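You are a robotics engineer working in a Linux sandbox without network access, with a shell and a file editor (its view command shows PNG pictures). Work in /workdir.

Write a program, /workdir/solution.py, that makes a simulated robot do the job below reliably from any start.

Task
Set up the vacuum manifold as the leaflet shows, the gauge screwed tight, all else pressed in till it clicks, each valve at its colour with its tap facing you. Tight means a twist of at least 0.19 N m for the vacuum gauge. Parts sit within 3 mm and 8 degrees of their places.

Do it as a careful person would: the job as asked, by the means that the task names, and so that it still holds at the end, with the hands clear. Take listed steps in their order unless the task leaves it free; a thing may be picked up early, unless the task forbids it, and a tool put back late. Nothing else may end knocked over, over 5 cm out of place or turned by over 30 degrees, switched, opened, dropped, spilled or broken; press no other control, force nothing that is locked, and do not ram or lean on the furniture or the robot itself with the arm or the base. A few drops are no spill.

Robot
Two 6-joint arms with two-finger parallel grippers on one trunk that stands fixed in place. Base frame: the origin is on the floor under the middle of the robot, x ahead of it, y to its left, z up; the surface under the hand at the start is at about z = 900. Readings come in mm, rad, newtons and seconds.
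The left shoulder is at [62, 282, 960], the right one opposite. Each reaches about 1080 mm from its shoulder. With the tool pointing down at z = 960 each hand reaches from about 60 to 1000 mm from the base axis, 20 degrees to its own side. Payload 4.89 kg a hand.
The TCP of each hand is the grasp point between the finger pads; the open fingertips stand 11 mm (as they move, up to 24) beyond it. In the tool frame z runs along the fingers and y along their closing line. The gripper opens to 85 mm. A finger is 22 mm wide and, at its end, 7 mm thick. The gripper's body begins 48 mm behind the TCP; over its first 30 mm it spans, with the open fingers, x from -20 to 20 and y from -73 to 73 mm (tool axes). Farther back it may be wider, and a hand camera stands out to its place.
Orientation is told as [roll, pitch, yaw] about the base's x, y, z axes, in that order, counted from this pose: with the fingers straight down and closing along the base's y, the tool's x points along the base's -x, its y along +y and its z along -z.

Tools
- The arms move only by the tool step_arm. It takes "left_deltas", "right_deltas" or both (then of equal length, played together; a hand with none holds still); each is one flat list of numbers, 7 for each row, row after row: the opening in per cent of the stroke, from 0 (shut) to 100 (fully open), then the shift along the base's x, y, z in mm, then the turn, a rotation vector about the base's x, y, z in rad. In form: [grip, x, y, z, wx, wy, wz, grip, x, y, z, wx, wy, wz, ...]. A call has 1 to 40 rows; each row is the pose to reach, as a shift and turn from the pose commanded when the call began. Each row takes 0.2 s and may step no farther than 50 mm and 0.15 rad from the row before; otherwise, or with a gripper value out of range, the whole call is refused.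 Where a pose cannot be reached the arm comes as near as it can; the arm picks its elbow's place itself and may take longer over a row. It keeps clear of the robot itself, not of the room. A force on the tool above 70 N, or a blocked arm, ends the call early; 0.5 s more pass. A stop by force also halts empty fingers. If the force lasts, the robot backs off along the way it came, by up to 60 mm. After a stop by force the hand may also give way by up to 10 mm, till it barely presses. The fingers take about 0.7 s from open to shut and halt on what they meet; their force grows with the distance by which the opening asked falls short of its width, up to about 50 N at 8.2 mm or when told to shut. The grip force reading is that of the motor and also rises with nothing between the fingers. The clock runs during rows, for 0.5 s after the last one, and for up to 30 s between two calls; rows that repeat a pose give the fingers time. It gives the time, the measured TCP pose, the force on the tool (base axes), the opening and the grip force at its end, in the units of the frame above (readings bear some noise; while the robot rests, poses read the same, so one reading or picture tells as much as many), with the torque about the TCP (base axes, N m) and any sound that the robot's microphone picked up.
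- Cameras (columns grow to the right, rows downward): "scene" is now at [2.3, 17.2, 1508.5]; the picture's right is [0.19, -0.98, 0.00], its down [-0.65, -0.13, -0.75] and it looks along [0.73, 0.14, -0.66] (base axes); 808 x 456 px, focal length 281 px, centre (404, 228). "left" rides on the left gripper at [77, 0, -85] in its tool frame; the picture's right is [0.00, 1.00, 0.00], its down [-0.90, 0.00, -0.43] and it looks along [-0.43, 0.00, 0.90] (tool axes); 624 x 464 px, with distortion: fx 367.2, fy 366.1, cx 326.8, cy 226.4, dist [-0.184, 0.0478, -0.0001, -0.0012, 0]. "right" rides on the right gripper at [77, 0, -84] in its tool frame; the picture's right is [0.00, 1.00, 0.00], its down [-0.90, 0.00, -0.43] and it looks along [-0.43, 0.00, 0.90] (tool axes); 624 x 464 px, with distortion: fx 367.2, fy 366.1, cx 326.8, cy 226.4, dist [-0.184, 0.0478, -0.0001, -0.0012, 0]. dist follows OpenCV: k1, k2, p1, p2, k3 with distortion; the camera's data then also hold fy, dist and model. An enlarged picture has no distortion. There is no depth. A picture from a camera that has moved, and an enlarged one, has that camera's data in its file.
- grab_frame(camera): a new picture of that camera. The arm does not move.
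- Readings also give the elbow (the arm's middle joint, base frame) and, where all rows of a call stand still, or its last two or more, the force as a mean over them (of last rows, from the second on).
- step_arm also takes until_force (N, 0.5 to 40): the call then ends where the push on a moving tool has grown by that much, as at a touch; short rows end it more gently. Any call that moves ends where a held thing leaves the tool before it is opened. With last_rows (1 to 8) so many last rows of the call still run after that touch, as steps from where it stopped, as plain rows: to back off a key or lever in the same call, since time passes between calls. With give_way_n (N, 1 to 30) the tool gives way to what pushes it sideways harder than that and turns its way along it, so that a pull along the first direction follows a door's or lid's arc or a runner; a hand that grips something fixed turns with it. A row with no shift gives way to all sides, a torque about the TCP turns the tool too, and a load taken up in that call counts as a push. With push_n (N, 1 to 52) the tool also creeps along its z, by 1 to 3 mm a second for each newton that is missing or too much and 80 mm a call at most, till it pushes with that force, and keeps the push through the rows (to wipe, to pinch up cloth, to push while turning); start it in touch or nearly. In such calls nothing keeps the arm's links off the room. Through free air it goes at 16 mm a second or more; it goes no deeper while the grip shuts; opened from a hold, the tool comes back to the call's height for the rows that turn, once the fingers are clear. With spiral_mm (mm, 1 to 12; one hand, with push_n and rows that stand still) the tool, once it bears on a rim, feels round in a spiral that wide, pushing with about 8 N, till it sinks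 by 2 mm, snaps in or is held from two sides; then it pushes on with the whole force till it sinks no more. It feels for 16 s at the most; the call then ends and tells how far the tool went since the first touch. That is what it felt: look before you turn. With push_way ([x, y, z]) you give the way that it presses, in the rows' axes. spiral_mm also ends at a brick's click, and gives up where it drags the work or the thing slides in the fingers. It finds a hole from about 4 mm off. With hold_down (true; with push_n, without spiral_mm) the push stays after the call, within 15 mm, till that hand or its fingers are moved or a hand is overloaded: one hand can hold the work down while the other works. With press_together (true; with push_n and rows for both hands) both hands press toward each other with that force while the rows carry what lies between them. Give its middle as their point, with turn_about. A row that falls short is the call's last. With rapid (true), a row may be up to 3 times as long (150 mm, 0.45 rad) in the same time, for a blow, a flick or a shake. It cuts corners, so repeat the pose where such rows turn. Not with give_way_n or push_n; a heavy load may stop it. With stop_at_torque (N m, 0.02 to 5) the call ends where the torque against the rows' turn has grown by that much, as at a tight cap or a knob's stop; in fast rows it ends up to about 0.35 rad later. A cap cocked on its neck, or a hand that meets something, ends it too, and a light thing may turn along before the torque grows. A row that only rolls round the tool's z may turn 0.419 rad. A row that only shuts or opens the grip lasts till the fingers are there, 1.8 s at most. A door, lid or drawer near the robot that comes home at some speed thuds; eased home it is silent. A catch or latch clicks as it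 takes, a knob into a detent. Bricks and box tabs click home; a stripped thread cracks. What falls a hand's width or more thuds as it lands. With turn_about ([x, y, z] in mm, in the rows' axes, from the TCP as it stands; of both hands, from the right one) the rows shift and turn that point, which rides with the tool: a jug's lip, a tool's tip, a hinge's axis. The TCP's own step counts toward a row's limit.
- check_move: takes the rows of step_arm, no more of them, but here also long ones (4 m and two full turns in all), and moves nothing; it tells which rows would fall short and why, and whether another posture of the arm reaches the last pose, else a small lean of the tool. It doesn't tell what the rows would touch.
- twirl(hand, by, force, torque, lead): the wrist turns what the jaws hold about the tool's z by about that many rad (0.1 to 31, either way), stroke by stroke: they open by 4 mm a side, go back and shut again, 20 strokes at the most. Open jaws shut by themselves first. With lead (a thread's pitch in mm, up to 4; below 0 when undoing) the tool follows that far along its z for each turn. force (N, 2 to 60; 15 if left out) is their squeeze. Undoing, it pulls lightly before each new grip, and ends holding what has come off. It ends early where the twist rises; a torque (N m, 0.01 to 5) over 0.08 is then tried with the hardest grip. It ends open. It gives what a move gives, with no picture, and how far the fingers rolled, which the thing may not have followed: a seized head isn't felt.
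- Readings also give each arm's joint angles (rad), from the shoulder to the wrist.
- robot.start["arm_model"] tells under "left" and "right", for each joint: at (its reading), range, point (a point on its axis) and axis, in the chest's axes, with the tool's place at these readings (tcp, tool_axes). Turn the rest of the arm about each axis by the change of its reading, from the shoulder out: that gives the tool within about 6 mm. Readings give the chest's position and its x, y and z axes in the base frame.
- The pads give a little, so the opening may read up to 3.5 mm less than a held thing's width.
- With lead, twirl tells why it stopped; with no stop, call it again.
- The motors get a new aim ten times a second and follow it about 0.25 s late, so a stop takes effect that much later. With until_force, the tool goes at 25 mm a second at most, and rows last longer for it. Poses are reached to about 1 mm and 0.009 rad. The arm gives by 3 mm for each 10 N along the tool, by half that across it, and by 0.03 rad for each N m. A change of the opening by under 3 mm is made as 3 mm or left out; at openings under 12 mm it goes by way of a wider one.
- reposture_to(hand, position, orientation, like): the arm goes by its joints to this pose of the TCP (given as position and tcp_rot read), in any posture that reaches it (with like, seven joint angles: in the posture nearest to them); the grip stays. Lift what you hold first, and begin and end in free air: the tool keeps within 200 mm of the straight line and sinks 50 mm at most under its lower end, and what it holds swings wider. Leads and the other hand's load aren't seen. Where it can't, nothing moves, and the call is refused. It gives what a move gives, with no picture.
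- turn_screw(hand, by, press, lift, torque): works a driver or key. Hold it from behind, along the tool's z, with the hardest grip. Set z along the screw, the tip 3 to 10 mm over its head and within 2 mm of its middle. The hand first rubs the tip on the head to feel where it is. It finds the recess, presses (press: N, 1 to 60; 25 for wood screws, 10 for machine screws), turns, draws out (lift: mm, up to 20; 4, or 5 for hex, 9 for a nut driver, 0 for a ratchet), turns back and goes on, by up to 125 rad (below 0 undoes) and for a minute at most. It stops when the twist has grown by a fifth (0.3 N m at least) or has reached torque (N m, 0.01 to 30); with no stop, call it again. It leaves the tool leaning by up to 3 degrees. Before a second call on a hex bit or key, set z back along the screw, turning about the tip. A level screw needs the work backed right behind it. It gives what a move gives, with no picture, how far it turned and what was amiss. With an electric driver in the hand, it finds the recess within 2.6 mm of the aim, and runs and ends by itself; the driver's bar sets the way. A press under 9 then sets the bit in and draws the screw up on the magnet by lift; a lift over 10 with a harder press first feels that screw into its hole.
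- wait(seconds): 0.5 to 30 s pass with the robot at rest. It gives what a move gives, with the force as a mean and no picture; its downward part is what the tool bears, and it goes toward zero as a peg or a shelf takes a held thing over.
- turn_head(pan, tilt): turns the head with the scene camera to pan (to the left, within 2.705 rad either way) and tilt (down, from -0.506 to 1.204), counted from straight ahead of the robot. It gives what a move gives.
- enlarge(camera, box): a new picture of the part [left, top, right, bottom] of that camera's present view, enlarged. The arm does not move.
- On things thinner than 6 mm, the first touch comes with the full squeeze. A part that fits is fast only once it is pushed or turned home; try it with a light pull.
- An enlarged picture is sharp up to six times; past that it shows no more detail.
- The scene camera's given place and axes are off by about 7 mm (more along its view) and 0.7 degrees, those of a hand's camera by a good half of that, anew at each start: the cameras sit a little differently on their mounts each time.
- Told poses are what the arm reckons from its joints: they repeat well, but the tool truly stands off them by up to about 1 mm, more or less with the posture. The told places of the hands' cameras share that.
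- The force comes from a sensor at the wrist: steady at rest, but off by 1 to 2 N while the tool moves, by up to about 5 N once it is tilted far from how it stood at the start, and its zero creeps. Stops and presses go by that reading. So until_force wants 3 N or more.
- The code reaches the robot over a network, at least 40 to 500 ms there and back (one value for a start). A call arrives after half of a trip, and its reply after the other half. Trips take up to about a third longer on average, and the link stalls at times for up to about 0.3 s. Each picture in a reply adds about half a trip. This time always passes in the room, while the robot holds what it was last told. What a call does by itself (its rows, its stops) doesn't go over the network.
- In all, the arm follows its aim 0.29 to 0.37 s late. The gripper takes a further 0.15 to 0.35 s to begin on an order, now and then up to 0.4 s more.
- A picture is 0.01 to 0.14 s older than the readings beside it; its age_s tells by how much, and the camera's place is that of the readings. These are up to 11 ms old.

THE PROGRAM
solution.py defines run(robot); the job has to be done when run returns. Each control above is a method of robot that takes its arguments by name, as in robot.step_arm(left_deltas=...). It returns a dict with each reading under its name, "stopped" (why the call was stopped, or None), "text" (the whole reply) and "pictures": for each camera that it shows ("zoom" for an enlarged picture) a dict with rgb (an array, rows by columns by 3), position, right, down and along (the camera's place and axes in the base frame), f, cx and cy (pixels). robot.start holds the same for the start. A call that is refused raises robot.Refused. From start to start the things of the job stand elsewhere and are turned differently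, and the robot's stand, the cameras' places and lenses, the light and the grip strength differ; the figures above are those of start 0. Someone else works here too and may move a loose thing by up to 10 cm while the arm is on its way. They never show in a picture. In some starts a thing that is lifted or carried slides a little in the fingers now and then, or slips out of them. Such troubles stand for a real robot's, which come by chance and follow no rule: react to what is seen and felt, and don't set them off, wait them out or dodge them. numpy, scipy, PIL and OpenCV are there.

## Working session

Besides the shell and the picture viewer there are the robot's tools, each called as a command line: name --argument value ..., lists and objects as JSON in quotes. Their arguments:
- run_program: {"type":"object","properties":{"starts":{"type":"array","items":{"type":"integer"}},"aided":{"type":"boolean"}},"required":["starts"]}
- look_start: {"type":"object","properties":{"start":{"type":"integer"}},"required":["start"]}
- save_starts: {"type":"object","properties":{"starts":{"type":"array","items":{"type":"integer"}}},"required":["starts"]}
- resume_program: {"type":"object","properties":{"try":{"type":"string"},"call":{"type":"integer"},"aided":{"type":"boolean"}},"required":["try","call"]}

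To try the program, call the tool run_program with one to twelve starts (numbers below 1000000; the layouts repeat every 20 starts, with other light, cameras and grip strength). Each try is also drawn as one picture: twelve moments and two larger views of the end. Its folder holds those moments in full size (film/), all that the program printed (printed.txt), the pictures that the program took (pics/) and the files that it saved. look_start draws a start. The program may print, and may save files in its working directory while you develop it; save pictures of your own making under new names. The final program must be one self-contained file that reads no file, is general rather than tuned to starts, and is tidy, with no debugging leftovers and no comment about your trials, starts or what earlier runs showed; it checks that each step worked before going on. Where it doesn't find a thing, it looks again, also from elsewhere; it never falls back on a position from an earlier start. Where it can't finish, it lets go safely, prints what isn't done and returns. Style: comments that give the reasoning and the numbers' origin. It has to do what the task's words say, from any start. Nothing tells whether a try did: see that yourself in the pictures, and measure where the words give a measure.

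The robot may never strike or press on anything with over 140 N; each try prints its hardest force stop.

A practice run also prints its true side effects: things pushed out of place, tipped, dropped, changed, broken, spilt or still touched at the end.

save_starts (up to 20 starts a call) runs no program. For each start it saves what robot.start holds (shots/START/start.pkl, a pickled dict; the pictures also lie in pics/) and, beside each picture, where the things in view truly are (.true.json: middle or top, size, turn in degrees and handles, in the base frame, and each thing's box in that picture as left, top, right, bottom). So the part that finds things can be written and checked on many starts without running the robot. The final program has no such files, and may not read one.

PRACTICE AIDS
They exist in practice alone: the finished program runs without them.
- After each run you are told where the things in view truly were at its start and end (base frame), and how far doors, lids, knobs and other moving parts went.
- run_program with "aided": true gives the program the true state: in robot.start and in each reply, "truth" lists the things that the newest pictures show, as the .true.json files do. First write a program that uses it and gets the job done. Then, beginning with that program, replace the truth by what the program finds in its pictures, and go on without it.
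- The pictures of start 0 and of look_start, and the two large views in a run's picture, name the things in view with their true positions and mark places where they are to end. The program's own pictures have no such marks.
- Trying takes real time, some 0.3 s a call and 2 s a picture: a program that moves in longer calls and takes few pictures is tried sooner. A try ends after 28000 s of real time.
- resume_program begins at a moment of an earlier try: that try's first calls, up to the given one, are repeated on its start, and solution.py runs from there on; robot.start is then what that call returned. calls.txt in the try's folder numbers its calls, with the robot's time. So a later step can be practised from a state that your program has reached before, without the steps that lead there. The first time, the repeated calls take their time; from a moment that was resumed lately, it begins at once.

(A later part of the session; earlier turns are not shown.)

```bash
cd /workdir && ls && wc -l src/*.py && ls dev runs | head -120
```

```text
dev
pics
runs
shots
solution.py
src
start0
v
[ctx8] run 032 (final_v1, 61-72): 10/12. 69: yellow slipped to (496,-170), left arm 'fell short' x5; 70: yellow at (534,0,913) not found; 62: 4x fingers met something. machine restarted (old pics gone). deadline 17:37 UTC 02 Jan
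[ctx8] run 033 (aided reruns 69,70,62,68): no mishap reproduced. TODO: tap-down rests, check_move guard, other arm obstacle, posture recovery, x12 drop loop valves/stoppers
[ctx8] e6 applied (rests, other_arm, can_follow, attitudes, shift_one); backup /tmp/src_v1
    16 src/00_doc.py
   100 src/10_geom.py
   183 src/20_shapes.py
   176 src/25_things.py
   254 src/30_view.py
   250 src/40_arm.py
   249 src/50_bench.py
   143 src/60_plan.py
   293 src/70_scout.py
   424 src/80_job.py
  2088 total
dev:
base0.py
benches.pkl
build.py
d1.py
e1.py
e2.py
e3.py
e4.py
e5.py
e6.py
e7.py
final_v1.py
g1.py
g2.py
lib.py
lint.py
mc.py
mont.py
ov.py
plantest.py
pt2.py
sub.py
t_agree.py
t_agree2.py
t_asm.py
t_col.py
t_drop.py
t_fits.py
t_lab.py
t_lay.py
t_rack.py
t_rec.py
t_show.py
t_show2.py
t_spot.py
t_wedge.py
wrap.py
x1.py
x10.py
x11.py
x13.py
x2.py
x3.py
x4.py
x5.py
x6.py
x7.py
x8.py
x9.py

runs:
002_start0
003_start0
004_start0
005_start0
005_start5
006_start0
007_start0
008_start0
009_start0
010_start20
010_start21
010_start22
010_start23
010_start24
010_start25
010_start26
010_start27
010_start28
010_start29
011_start30
011_start31
011_start32
011_start33
011_start34
011_start35
011_start36
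011_start37
011_start38
011_start39
012_start0
013_start0
014_start0
015_start0
016_start0
017_start0
018_start0
019_start40
019_start51
019_start53
020_start0
020_start11
021_start0
021_start11
022_start0
022_start11
022_start13
023_start41
023_start42
023_start43
023_start44
024_start45
024_start46
024_start47
024_start48
024_start49
024_start50
024_start52
024_start54
025_start48
026_start43
026_start46
027_start0
027_start1
027_start2
027_start3
027_start5
027_start7
028_start0
```

```bash
cd /workdir && cat src/00_doc.py src/40_arm.py
```

```text
"""Set up the vacuum manifold in the leaflet's order: gauge, stoppers, valves, columns.

Seeing.  The cameras give no depth, so each thing is a small model of rods and blocks whose
edges are fitted to enlarged pictures.  The hand cameras are first calibrated on their own
finger pads and on the manifold.

Fetching.  A standing part is taken round its top.  A lying one is pinched at its tip by the
right hand and passed to the left, which then has it round its top as well.

Fastening.  Over its seat, the held part and the manifold are seen by the same camera, so that
most errors drop out.  The tip is felt into its hole.  Push fits are pressed till they click;
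the gauge is turned till the wrist reads the twist.  A last look checks height and turn.

Mishaps.  A check that fails raises Trouble.  The step then begins again with a fresh look at
the whole bench, which also finds what has been moved or dropped.
"""
# ---------------------------------------------------------------------------
# The arms: reach, motion, fingers and cameras.
# ---------------------------------------------------------------------------
STROKE = 85.3
# The hand camera as it is meant to sit; Hand.mount holds how it really sits.
MOUNT = pose(axes_from(vec(-0.43, 0, 0.903), Y), (77, 0, -84.3))
TOUCH = 4.0  # N: just above the noise of a moving tool
BENCH_HEIGHT = 900  # as the robot's description has it, till the manifold is measured


class Trouble(Exception):
    """A step didn't work; the caller may look again and retry."""


class Link:
    """The robot's controls, with the newest readings kept."""

    def __init__(self, robot):
        self.robot, self.start, self.readings = robot, robot.start, dict(robot.start)
        self.clicked = False  # whether the microphone has picked up a push fit going home

    def call(self, name, **arguments):
        try:
            reply = getattr(self.robot, name)(**arguments)
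        except self.robot.Refused as reason:
            raise Trouble(f"{name} was refused: {reason}")
        self.readings.update(reply)
        self.clicked |= bool(re.search("heard:.*(snap|click)", reply["text"]))
        return reply


class Chain:
    """One arm's kinematics, from the model that the robot gives."""

    def __init__(self, start, side):
        model = start["arm_model"][side]
        self.used = [i for i, (low, high) in enumerate(model["range"]) if high > low]
        chest = pose(np.array(start["chest axes"], float).T, start["chest position"])
        self.home = np.array(model["at"])[self.used]
        self.range = np.array(model["range"])[self.used]
        self.points = apply(chest, np.array(model["point"])[self.used])
        self.axes = unit(np.array(model["axis"])[self.used] @ chest[:3, :3].T)
        self.tool = chest @ pose(np.array(model["tool_axes"]).T, model["tcp"])
        self.roll_sense = np.sign(self.axes[5] @ self.tool[:3, 2])

    def forward(self, joints):
        """The tool's pose, and each joint's point and axis."""
        T, points, axes = np.eye(4), [], []
        for point, axis, change in zip(self.points, self.axes, joints - self.home):
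            points.append(apply(T, point))
            axes.append(T[:3, :3] @ axis)
            R = rot(axis * change)
            T = T @ pose(R, point - R @ point)
        return T @ self.tool, np.array(points), np.array(axes)

    def solve(self, goal):
        """Joint angles for a pose, in the posture of the start, or None.  The last
        joint only rolls the tool, so five joints place and aim it first."""
        joints = self.home.copy()
        for _ in range(40):
            T, points, axes = self.forward(joints)
            # 200 mm per rad weighs the aim like the position: it is the hand's length.
            error = np.r_[goal[:3, 3] - T[:3, 3], 200 * (goal[:3, 2] - T[:3, 2])]
            if norm(error) < 0.5:
                roll = heading(T[:3, :3].T @ goal[:3, 0])
                joints[5] = wrap(joints[5] + self.roll_sense * roll)
                return joints
            J = np.c_[np.cross(axes, T[:3, 3] - points), 200 * np.cross(axes, T[:3, 2])][:5].T
            change = np.linalg.solve(J.T @ J + 25 * np.eye(5), J.T @ error)
            joints[:5] += change * min(1, 0.4 / np.abs(change).max())
        return None

    def outward(self, point):
        """The level direction from the arm's foot to a point."""
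        return unit((point - self.points[0]) * (1, 1, 0))

    def reaches(self, goal):
        """Whether a pose is reached with room to spare: the model is good to 6 mm,
        which an elbow bent by 0.3 rad covers, and a wrist near straight would flip."""
        joints = self.solve(goal)
        return (joints is not None and joints[2] > 0.3 and math.sin(joints[4]) > 0.35
                and np.all(np.abs(joints - self.range.mean(1)) < np.ptp(self.range, axis=1) / 2 - 0.1))


class Hand:
    def __init__(self, link, side):
        self.link, self.side = link, side
        self.chain = Chain(link.start, side)
        # It waits in front of its own shoulder, higher than anything on the bench.  The box
        # holds the other arm as that waits: hand, wrist and forearm.
        outside = 1 if side == "left" else -1
        self.parking = upright(vec(390, 370 * outside, BENCH_HEIGHT + 310))
        self.other_arm = (shift(390, -370 * outside, BENCH_HEIGHT + 310),
                          [Block((-550, 80 * outside, -25), (45, -160 * outside, 320))])
        self.lens = link.start["pictures"][side]
        self.mount, self.white = MOUNT, bench_white(self.lens["rgb"])
        self.aim = self.tool  # the pose last commanded: rows count from it
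        self.opening, self.pad_sights = STROKE, []
        self.part = self.grasp = None  # what it holds, and that part's pose in the tool's frame

    def read(self, name):
        return np.array(self.link.readings[f"{self.side}_{name}"], float)

    @property
    def tool(self):
        return pose(Rotation.from_euler("xyz", self.read("tcp_rot")).as_matrix() @ DOWN,
                    self.read("position"))

    @property
    def width(self):
        return float(self.read("gripper_width"))

    @property
    def empty(self):
        """Fingers that get within 1.5 mm of the opening asked hold nothing."""
        return self.width < self.opening + 1.5

    def rows(self, poses):
        """These poses as step_arm takes them.  A turn carries on past half a circle."""
        grip, rows, last = np.clip(100 * self.opening / STROKE, 0, 100), [], np.zeros(3)
        for T in poses:
            v = rotvec(T[:3, :3] @ self.aim[:3, :3].T)
            last = min(v, v - 2 * math.pi * unit(v), key=lambda option: norm(option - last))
            rows += [grip, *(T[:3, 3] - self.aim[:3, 3]), *last]
        return {f"{self.side}_deltas": [float(value) for value in rows]}

    def play(self, poses, **options):
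        """One call of step_arm through these poses."""
        reply = self.link.call("step_arm", **self.rows(poses), **options)
        self.aim = self.tool if reply["stopped"] else poses[-1]
        return reply

    def can_follow(self, poses):
        """Ask the robot, which knows its own body better than the model does; 40 rows at most."""
        poses = poses[::-math.ceil(len(poses) / 40)][::-1]
        return "fall short" not in self.link.call("check_move", **self.rows(poses))["text"]

    def path(self, stops, stride):
        """Poses along straight ways through these stops.  The tool rolls the way
        round that keeps the last joint inside its range."""
        poses = []
        for start, goal in zip([self.aim, *stops], stops):
            swing = unit(np.cross(start[:3, 2], goal[:3, 2])) * angle(start[:3, 2], goal[:3, 2])
            roll = heading((rot(swing) @ start[:3, :3]).T @ goal[:3, 0])
            first, last = self.chain.solve(start), self.chain.solve(goal)
            if first is not None and last is not None:
                needed = self.chain.roll_sense * (last[5] - first[5])
                roll += 2 * math.pi * round((needed - roll) / (2 * math.pi))
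            way = goal[:3, 3] - start[:3, 3]
            count = math.ceil(max(norm(way) / stride, math.hypot(norm(swing), roll) / 0.135) - 1e-6)
            poses += [pose(rot(t * swing) @ start[:3, :3] @ rot(t * roll * Z), start[:3, 3] + t * way)
                      for t in (np.arange(count) + 1) / max(count, 1)]
        return poses

    def move(self, *stops, stride=40.0):
        """Go through free air; `stride` is mm per row of 0.2 s."""
        poses = self.path(stops, stride) + [stops[-1]] * 2
        for first in range(0, len(poses), 22):  # 22 rows stay under half a turn
            reply = self.play(poses[first:first + 22])
            if reply["stopped"]:
                raise Trouble(f"the {self.side} arm was stopped: {reply['stopped']}")
        if norm(self.tool[:3, 3] - stops[-1][:3, 3]) > 5:
            self.aim = self.tool
            raise Trouble(f"the {self.side} arm fell short of its goal")

    def feel(self, goal, force=TOUCH, stride=2.0):
        """Go slowly, and stop at a touch.  Tells whether there was one."""
        poses = self.path([goal], max(stride, norm(goal[:3, 3] - self.aim[:3, 3]) / 36))
        return bool(self.play(poses + [goal], until_force=force)["stopped"])

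    def approach(self, goal):
        """Go down among things, any of which may have been moved since it was seen."""
        start = self.aim
        if self.feel(goal, 6.0, 5.0):
            self.back_off(start)
            raise Trouble(f"the {self.side} hand met something on its way")

    def back_off(self, goal):
        """After a touch.  Empty fingers first open a little, as they may have wedged
        something between them, and would carry it off."""
        if not self.part:
            self.grip(self.opening + 6)
        self.move(goal, stride=10)

    def grip(self, opening):
        self.opening = min(opening, STROKE)
        self.play([self.aim] * 2)

    def clasp(self, width):
        """Shut on a thing of about this width with the lightest squeeze, some 20 N.  The steps
        are just over the 3 mm that are the least the fingers make."""
        for opening in [*np.arange(width - 3, 9, -3.2), 0]:
            self.grip(opening)
            if not self.empty:
                return

    def look(self, at=None, span=None):
        """A picture from the hand's camera, whole or `span` mm wide about a point."""
        height, width = self.lens["rgb"].shape[:2]
        box = vec(0, 0, width, height)
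        if at is not None:
            point = apply(inv(self.tool @ self.mount), at)
            flat = point[:2] / max(point[2], 30)
            pixel = (vec(self.lens["cx"], self.lens["cy"])
                     + self.lens["f"] * flat * (1 + self.lens["dist"][0] * min(flat @ flat, 0.6)))
            # Past six times there is no more detail.
            half = box[2:] / 2 * np.clip(self.lens["f"] * span / max(point[2], 30) / width, 1 / 6, 1)
            pixel = np.clip(pixel, half, box[2:] - half)
            box = np.r_[pixel - half, pixel + half]
        reply = self.link.call("enlarge", camera=self.side, box=box.tolist())
        view = View(reply["pictures"]["zoom"], self.tool @ self.mount, self.white)
        # The pads look a little thicker than they read; their edges mustn't count as a part's.
        view.tool, view.screens = self.tool, [(self.tool, fingers(max(self.width - 1.2, 0)))]
        return view

    def see_pads(self):
        """Find roughly how the camera really sits from the pads, whose place is known.
        A wide and a narrow opening together fix its distance as well as its direction."""
        self.pad_sights = []
        for opening in (14, 60):
            self.grip(opening)
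            view = self.look(apply(self.tool, (0, 0, 5)), opening + 60)
            view.camera, view.screens = self.mount, []
            self.pad_sights.append((view, pads(self.width)))
        _, offset = search(*self.pad_sights[1], [np.eye(4)], grid((10, 10, 14), 0.8), 0.8)[0]
        self.mount = inv(offset) @ self.mount
        self.calibrate([], np.eye(4))

    def calibrate(self, views, manifold):
        """Fit the camera's mount to the pads and to views of the manifold: seen from
        near and far, that fixes the camera's aim, which the pads alone leave open by
        half a degree.  Gives the worst agreement and the manifold's pose."""
        def mount(x):
            return self.mount @ step6(x)

        sights = [(view, shapes, lambda x: inv(mount(x))) for view, shapes in self.pad_sights]
        sights += [(view, MANIFOLD, lambda x, T=view.tool: inv(T @ mount(x)) @ nudged(manifold, x[6:]))
                   for view in views]
        slack = np.r_[3, 3, 3, 0.006, 0.006, 0.006, on_surface(5, 0.02, 5)]
        x, scores = fit(sights, np.zeros(12), lambda x: x / slack, (3, 2, 1.5, 1, 0.7, 0.5, 0.4, 0.4)[
            0 if views else 2:], gap=0.8)
        self.mount = mount(x)
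        return min(scores), nudged(manifold, x[6:])


def upright(point, yaw=0.0):
    """Tool pose with the fingers straight down; at yaw 0 the camera is on the robot's side."""
    return pose(rot(yaw * Z) @ DOWN, point)
```

```bash
cd /workdir && cat src/50_bench.py src/60_plan.py
```

```text
# ---------------------------------------------------------------------------
# What is known of the bench, and finding it in pictures.
# ---------------------------------------------------------------------------
GOOD_FIT = 0.42  # between the agreement of false and of true fits
CLOSE = 190  # mm from the camera, at which the fingers still clear all that stands on the tray


def level(x, y, z, yaw=0.0):
    return pose(rot(yaw * Z), (x, y, z))


def on_surface(shift_mm, turn_rad, height_mm=0.5):
    """Slack of a thing that stands level."""
    return vec(shift_mm, shift_mm, height_mm, 0.002, 0.002, turn_rad)


def find_level(view, shapes, near, reach, yaws, tolerance, height_mm=0.5):
    """Search for a thing that stands level, within `reach` (x, y) of a pose."""
    ranked = search(view, shapes, [near @ turn(yaw * Z) for yaw in yaws],
                    grid((*reach, 0), tolerance), tolerance, gap=3 * tolerance)
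    return best_of(refine(view, shapes, guess, on_surface(tolerance * 2, 0.05, height_mm),
                          2 * tolerance, gap=tolerance) for _, guess in ranked[:3])


class Bench:
    def __init__(self):
        self.tray = self.manifold = self.holder = self.rack = self.leaflet = None
        self.fitted = {}  # name: (part, pose in the manifold's frame)
        self.loose = []  # (part, pose) as last seen
        self.phantoms = []  # (part, pose) of finds that a closer look didn't bear out
        self.failures = []  # (hand, tool pose) of grasps that went wrong

    @property
    def floor(self):
        return self.tray[2, 3]

    def places(self, part):
        return [T for p, T in self.loose if p is part]

    def others(self, part, place):
        """The loose parts but this one; those of one kind are told apart by their places."""
        return [(p, T) for p, T in self.loose
                if p is not part or KIT[part] > 1 and norm(p.middle(T) - p.middle(place)) > 12]

    def note(self, part, place):
        self.loose = self.others(part, place) + [(part, place)]

    def forget(self, part, place):
        self.loose = self.others(part, place)

    @contextlib.contextmanager
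    def trying(self, hand, grasp):
        try:
            yield
        except Trouble:
            self.failures.append((hand, grasp.tool))
            raise

    def off_tray(self, point):
        """How far a point lies outside the tray's edge; below 0 inside."""
        return (np.abs(apply(inv(self.tray), point))[:2] - (150, 420)).max()

    def believes(self, view, part, place, score):
        """Whether a fit is good enough.  Where one proved false before, it has to be sure, or
        come from close by.  A clear column shows a fifth fainter on the white bench than on
        the tray, but there it has no labels or rims to be taken for."""
        middle = part.middle(place)
        doubted = norm(view.camera[:3, 3] - middle) > CLOSE + 30 and any(
            p is part and norm(p.middle(T) - middle) < 8 and T[:3, 2] @ place[:3, 2] > 0.9
            for p, T in self.phantoms)
        faint = part is COLUMN and self.off_tray(middle) > 30
        return score > (part.sure if doubted else part.least) * (0.8 if faint else 1)

    def in_rack(self, part, place):
        if part not in RACKED_AT or self.rack is None or place[2, 2] < 0.65:
            return False
        x, y, z = apply(inv(self.rack) @ place, -TIP * Z)
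        return RACK[0].distance(vec(x, y, 17)) < 0 and z < RACK[0].high[2] - 4

    def racked(self):
        return [(part, T) for part, T in self.loose if self.in_rack(part, T)]

    def on_manifold(self, place):
        return place[2, 2] > 0.9 and place[2, 3] > self.manifold[2, 3] - 4

    def assembly(self):
        """The manifold's shapes, with the round trunks of the parts that are on it."""
        return MANIFOLD + [Rod(part.trunk.low, part.trunk.high, part.trunk.radii[0], at=T[:3, 3], rims=(1,))
                           for part, T in self.fitted.values()]

    def fixtures(self):
        """(pose, solids) of what is large enough to hide a part or to carry it."""
        found = [(self.manifold, MANIFOLD_BULK), (self.holder, solids(HOLDER)), (self.rack, RACK)]
        return [(T, shapes) for T, shapes in found if T is not None]

    def screens(self):
        return (self.fixtures() + self.board()
                + [(self.manifold @ T, part.shapes) for part, T in self.fitted.values()])

    def ground(self):
        return [(self.tray, [Block((-150, -420, -99), (150, 420, 0)),
                             Block((-2000, -2000, -99), (2000, 2000, -TRAY_FLOOR))])]

    def board(self):
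        """The leaflet with the wedge under it."""
        if self.leaflet is None:
            return []
        return [(self.leaflet @ turn(math.pi / 6 * Y), [Block((0, 0, 0), (120, 420, 302))])]

    def obstacles(self, without=None, ground=True):
        """(pose, solids) of all that the arms must keep off."""
        fixed = [Block((sx * 143, -420, -9), (sx * 150, 420, 8)) for sx in (-1, 1)]
        fixed += [Block((-150, sy * 413, -9), (150, sy * 420, 8)) for sy in (-1, 1)]
        fixed += [Block((222, -2000, -99), (900, 2000, 700))]  # the shelf and all under it
        found = [(self.tray, fixed)] + self.screens() + self.ground() * ground
        if self.manifold is not None:
            found.append((self.manifold, [Block((-8, -160, -20), (8, 108, 0))]))
        return found + [(T, p.shapes) for p, T in (self.others(*without) if without else self.loose)]

    def levels(self, point, R):
        """Heights at which a part seen about here, and turned like this, may have its
        lowest point: on a surface or, upright, in one of the holder's holes."""
        outside = self.off_tray(point)
        found = [self.floor] * bool(outside < 20) + [self.floor - TRAY_FLOOR] * bool(outside > -5)
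        for T, shapes in self.fixtures():
            top = vec(*apply(inv(T), point)[:2], shapes[0].high[2])
            if shapes[0].distance(top) < 8:
                height = apply(T, top)[2]
                found += [height] + [height - TIP] * bool(T is self.holder and R[2, 2] > 0.9)
        return found

    def within_bounds(self, point):
        """Whether a point is on the open bench, short of the shelf."""
        x, y, _ = apply(inv(self.tray), point)
        return -400 < x < 215 and abs(y) < 650

    def plausible(self, view, part, place):
        """Whether a part would show fairly whole there, and not be inside a fixture, have
        its tip in the bench, or lean steeply with nothing to lean on.  A column has no
        colour to go by, so half of one would fit any straight edge."""
        body = apply(place, part.hull[part.hull[:, 2] >= 0])
        room = clearance(self.fixtures(), body).min()
        propped = part is GAUGE or part in VALVES.values() and place[2, 0] < -0.6  # on its case or tap
        steep = 0.55 < abs(place[2, 2]) < 0.97 and not (propped and -0.65 < place[2, 2] < 0.75)
        return (room > -4 and (room < 5 or not steep)
                and apply(place, -TIP * Z)[2] > self.floor - TRAY_FLOOR - 1
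                and view.shows(apply(inv(view.camera), body)).mean() > (0.85 if part is COLUMN else 0.55))

    def resting(self, view, part, pixel):
        """The poses in which a part may rest with its mark at a pixel."""
        point = view.at_height(pixel, self.floor + 12)
        poses = []
        for R in part.rests:
            mark = R @ part.mark
            poses += [pose(R, view.at_height(pixel, height + mark[2] - part.foot(pose(R))) - mark)
                      for height in self.levels(point, R)]
        return poses

    def guesses(self, view, part, pixel):
        """Rough poses, best first, of a part that was sighted at a pixel."""
        # The patch's middle may be nearly half the part's width from its mark.
        ranked = search(view, part.shapes, self.resting(view, part, pixel),
                        grid((0.45 * part.width, 0.45 * part.width, 0), part.grain), part.grain)
        return (T for score, T in ranked if score > 0.15 and self.plausible(view, part, T))

    def settle(self, view, part, guess):
        """Fit a part to a view, knowing that it rests on something."""
        height = min(self.levels(part.middle(guess), guess), key=lambda z: abs(z - part.foot(guess)))
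        score, place = refine(view, part.shapes, guess, vec(4, 4, 4, 0.2, 0.2, 0.2), 2.1 * part.grain,
                              belief=lambda T: [(part.foot(T) - height) / 0.3])
        return score * self.plausible(view, part, place), place

    def sightings(self, view, part):
        """Pixels at which a telling colour of a loose part shows on the bench.  The
        manifold's holes and dots don't count, nor do the parts on it or in the rack."""
        taken = list(apply(self.manifold, [BOSS] + PORTS + [p + (-21, 0, -12) for p in PORTS]))
        for other, T in self.racked() + [(p, self.manifold @ T) for p, T in self.fitted.values()]:
            taken += list(apply(T, between(0 * Z, other.length * Z, 10)))
        if part in RACKED_AT:  # their colours are also found on the other parts
            taken += [apply(T, other.mark) for other, T in self.loose if other is not part]
        for colour, sizes in part.signs.items():
            for pixel in view.blobs(colour, self.floor, *sizes):
                point = view.at_height(pixel, self.floor + 12)
                tops = [view.at_height(pixel, z + 12) for z in self.levels(point, DOWN)]
                if (self.within_bounds(point) and view.shows(apply(inv(view.camera), tops)).any()
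                        and all(norm(view.at_height(pixel, p[2]) - p) > 11 for p in taken)):
                    yield pixel

    def known(self, view, part, pixel):
        """Poses of the known parts that account for a sighting."""
        marks = [(apply(T, part.mark), T) for T in self.places(part)]
        return [T for mark, T in marks if norm(view.at_height(pixel, mark[2]) - mark) < 11 + part.width / 5]

    def spot(self, view, part, pixel):
        """(agreement, pose) of the part at a sighting."""
        guesses = itertools.islice(self.guesses(view, part, pixel), 6)
        return best_of(self.settle(view, part, T) for T in guesses)


def find_racked(view, part, rack):
    """(agreement, pose) of each part of this kind that may stand in the rack."""
    cells = [rack @ shift(cell + (0, 0, RACKED_AT[part])) for cell in grid((40, 60, 0), 20)]
    found = []
    for _, guess in search(view, part.shapes, cells, grid((10, 10, 0), 1.0), 1.0)[:12]:
        # A few edges that peep out beside a finger would match anything.
        top = apply(inv(view.camera) @ guess, part.trunk.ends[1].edges(None, 3)[0])
        if view.shows(top).mean() > 0.5 and all(norm(guess[:3, 3] - T[:3, 3]) > 20 for _, T in found):
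            found.append(fit_standing(view, part, guess))
    return found


def find_wedged(view, hole):
    """(agreement, pose) of a column that has fallen back into a hole and stuck there askew:
    the more it leans, the less deep it gets."""
    poses = [hole @ turn(yaw * Z) @ turn(lean * Y) @ shift(0, 0, 28 * lean - 25)
             for yaw in YAWS for lean in np.arange(0.25, 0.8, 0.1)]
    return best_of(refine(view, COLUMN.shapes, guess, vec(2, 2, 2, 0.1, 0.1, 0.1), 3)
                   for _, guess in search(view, COLUMN.shapes, poses, grid((3, 3, 3), 1.5), 1.2)[:3])


def fit_standing(view, part, guess):
    """Fit a part that stands in a hole.  One that was knocked may lean by up to 8 degrees;
    then only its top fits, so that stays while leans are tried.  They have to be plainly better."""
    slack, top = vec(3, 3, 0.6, 0.015, 0.015, 0.05), shift(part.length * Z)
    score, place = refine(view, part.shapes, guess, slack, 3)
    if 0.6 * part.least < score < part.sure:
        erect = pose(axes_from(Z, place[:3, 0]), (place @ top)[:3, 3])
        better = best_of(refine(view, part.shapes, erect @ turn(lean * line) @ inv(top), slack, 2)
                         for lean in (0.07, 0.14) for line in FLATS)
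        if better[0] > score + 0.05:
            return better
    return score, place


def clearance(obstacles, points):
    """Each point's distance from the nearest obstacle."""
    nearest = np.full(points.shape[:-1], np.inf)
    flat = points.reshape(-1, 3)
    centre = flat.mean(0)
    radius = norm(flat - centre).max()
    for T, shapes in obstacles:
        back = inv(T)
        near = [s for s in solids(shapes) if s.distance(apply(back, centre)) < radius + 70]
        local = apply(back, points) if near else None
        for shape in near:
            nearest = np.minimum(nearest, shape.distance(local))
    return nearest


# ---------------------------------------------------------------------------
# Planning: clear ways, places to look from, and grasps.
# ---------------------------------------------------------------------------
def up(T, mm):
    return shift(0, 0, mm) @ T


def back(T, mm):
    """A tool pose drawn back along its fingers."""
    return T @ shift(0, 0, -mm)


def arm_room(hand, T, obstacles):
    """Room round the forearm and the wrist, which are at most 58 mm in radius."""
    joints = hand.chain.solve(T)
    if joints is None:
        return np.inf
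    points = hand.chain.forward(joints)[1]
    spine = np.concatenate([between(a, b, 30) for a, b in zip(points[2:5], points[3:])] + [points[2:]])
    return clearance(obstacles + [hand.other_arm], spine).min() - 58


def within_reach(hand, T):
    """T, drawn toward the arm's foot as far as the arm needs."""
    inward = -hand.chain.outward(T[:3, 3])
    return next((shift(mm * inward) @ T for mm in range(0, 300, 20)
                 if hand.chain.reaches(shift(mm * inward) @ T)), T)


def travel(hand, goal, bench):
    """Go to a pose by a way that is clear of all that is known, and high enough to
    pass over loose things that aren't: the tallest stands 73 mm above the tray."""
    obstacles = bench.obstacles()
    points = hull(fingers(max(hand.width, hand.opening)) + WRIST, 12)
    if hand.part:
        points = np.r_[points, apply(hand.grasp, hand.part.hull)]
    ways = [[goal]] if norm(goal[:3, 3] - hand.aim[:3, 3]) < 60 else []
    for height in bench.floor + vec(85, 130, 175, 220, 300):
        ways.append([within_reach(hand, up(T, max(0, height - apply(T, points)[:, 2].min())))
                     for T in (hand.aim, goal)] + [goal])
    for stops in ways:
        poses = hand.path(stops, 25) + [goal]
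        room = [min(clearance(obstacles, apply(T, points)).min(), arm_room(hand, T, obstacles))
                for T in [hand.aim] + poses]
        if min(room) > min(12, room[0] - 1, max(room[-1] - 1, 2)) and hand.can_follow(poses):
            if len(stops) > 1 and stops[-2][2, 3] > goal[2, 3] + 5:
                hand.move(*stops[:-1])
                return hand.approach(goal)
            return hand.move(*stops)
    raise Trouble(f"there is no clear way for the {hand.side} arm")


def vantage(hand, bench, point, distance, yaw=0.0, lean=0.0):
    """A tool pose whose camera looks at a point from this distance.  At yaw 0 it looks
    from the robot's side.  The tool leans, or turns, further where the arm needs it."""
    obstacles = bench.obstacles()
    points = hull(fingers(hand.opening) + WRIST, 12)
    outward = hand.chain.outward(point)
    for extra, spin in itertools.product((0, 0.2, 0.4, 0.6), (0, -0.5, 0.5)):
        R = rot(extra * np.cross(outward, Z)) @ rot((yaw + spin) * Z) @ rot(-lean * Y) @ DOWN
        T = pose(R, point - R @ apply(hand.mount, (0, 0, distance)))
        if (hand.chain.reaches(T) and arm_room(hand, T, obstacles) > 15
                and clearance(obstacles, apply(T, points)).min() > 15):
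            return T
    raise Trouble(f"the {hand.side} hand has no place to look from")


# A planned grasp: its cost, the tool's pose, the part's width there, and the opening
# to come with: 3.5 mm to spare on each side, and not under 12 mm, as smaller openings
# go by way of a wider one.
class Grasp(collections.namedtuple("Grasp", "cost tool width")):
    @property
    def opening(self):
        return max(self.width + 7, 12.5)


LEANS = np.radians((0, -15, 15, -30, 30))


def grasps(place, holds):
    """All the ways to take a part by these holds.  Leaning the tool, and taking the
    part near a pad's edge, each add to the cost."""
    axis = place[:3, 2]
    for hold in holds:
        point, reach = apply(place, hold.point), fingertips(hold.width)
        if hold.line is not None:
            lines = [place[:3, :3] @ hold.line]
        elif abs(axis[2]) > 0.8:
            lines = [place[:3, :3] @ line for line in FLATS[:6]]
        else:
            lines = [rot(lean * axis) @ unit(np.cross(axis, Z)) for lean in LEANS]
        for line, lean, side in itertools.product(lines, LEANS, (1, -1)):
            z = rot(lean * line) @ unit(line[2] * line - Z)
            R = axes_from(z, side * np.cross(line, z))
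            if angle(z, -Z) < 0.7:
                for offset, depth in itertools.product(hold.offsets, hold.depths):
                    cost = hold.cost + 2 * angle(z, -Z) + 0.08 * abs(offset) + 0.3 * (hold.depths[0] - depth)
                    yield Grasp(cost, pose(R, point - R @ (offset, 0, reach - depth)), hold.width)


@functools.lru_cache(None)
def finger_points(width, opening):
    """Points on the hand at an opening, with the fingers as long as at this width."""
    boxes = fingers(opening)
    points = np.r_[hull(boxes[0::4], 3), hull(boxes[1::4], 4), hull(boxes[2::4] + boxes[3::4] + WRIST, 9)]
    return points + (fingertips(width) - fingertips(opening)) * Z


def best_grasp(hand, bench, part, place, candidates):
    """The cheapest grasp that the arm reaches and that leaves room round the fingers."""
    ground, others = bench.ground(), bench.obstacles(without=(part, place), ground=False)
    body = apply(place, hull(part.shapes, 1.5))

    def weighed(grasp):
        """A small cost on turning keeps the choice from flipping between looks.  Where a grasp
        went wrong, its like costs much more, and any other by the same hand a little more."""
        T, cost = grasp.tool, grasp.cost + 0.1 * angle(grasp.tool[:3, 0], hand.aim[:3, 0])
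        for culprit, failed in bench.failures:
            if culprit is hand and norm((T - failed)[:3, 3]) < 40:
                cost += 2.0 if abs(T[:3, 1] @ failed[:3, 1]) > 0.98 else 0.5
        return grasp._replace(cost=cost)

    best = None
    for grasp in sorted(map(weighed, candidates), key=lambda grasp: grasp.cost):
        if best and grasp.cost >= best.cost:
            break
        T, points = grasp.tool, finger_points(grasp.width, grasp.opening)
        if clearance(ground, apply(T, points)).min() < 0.7:
            continue
        room = clearance(others, apply(T, points)).min()
        cost = grasp.cost + 1.2 * max(0, 3.5 - room)
        if room < 0.3 or best and cost >= best.cost:
            continue
        # Nothing of the part but the place of the hold may meet the shutting fingers.
        if clearance([(T, fingers(grasp.width + 2.4) + fingers(grasp.opening))], body).min() < 0.3:
            continue
        way = np.concatenate([apply(back(T, mm), points) for mm in (8, 18, 35)])
        if (clearance(others, way).min() > min(room, 2) - 0.3 and hand.chain.reaches(T)
                and hand.chain.reaches(back(T, 55)) and arm_room(hand, T, others + ground) > 10):
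            best = grasp._replace(cost=cost)
    return best
```

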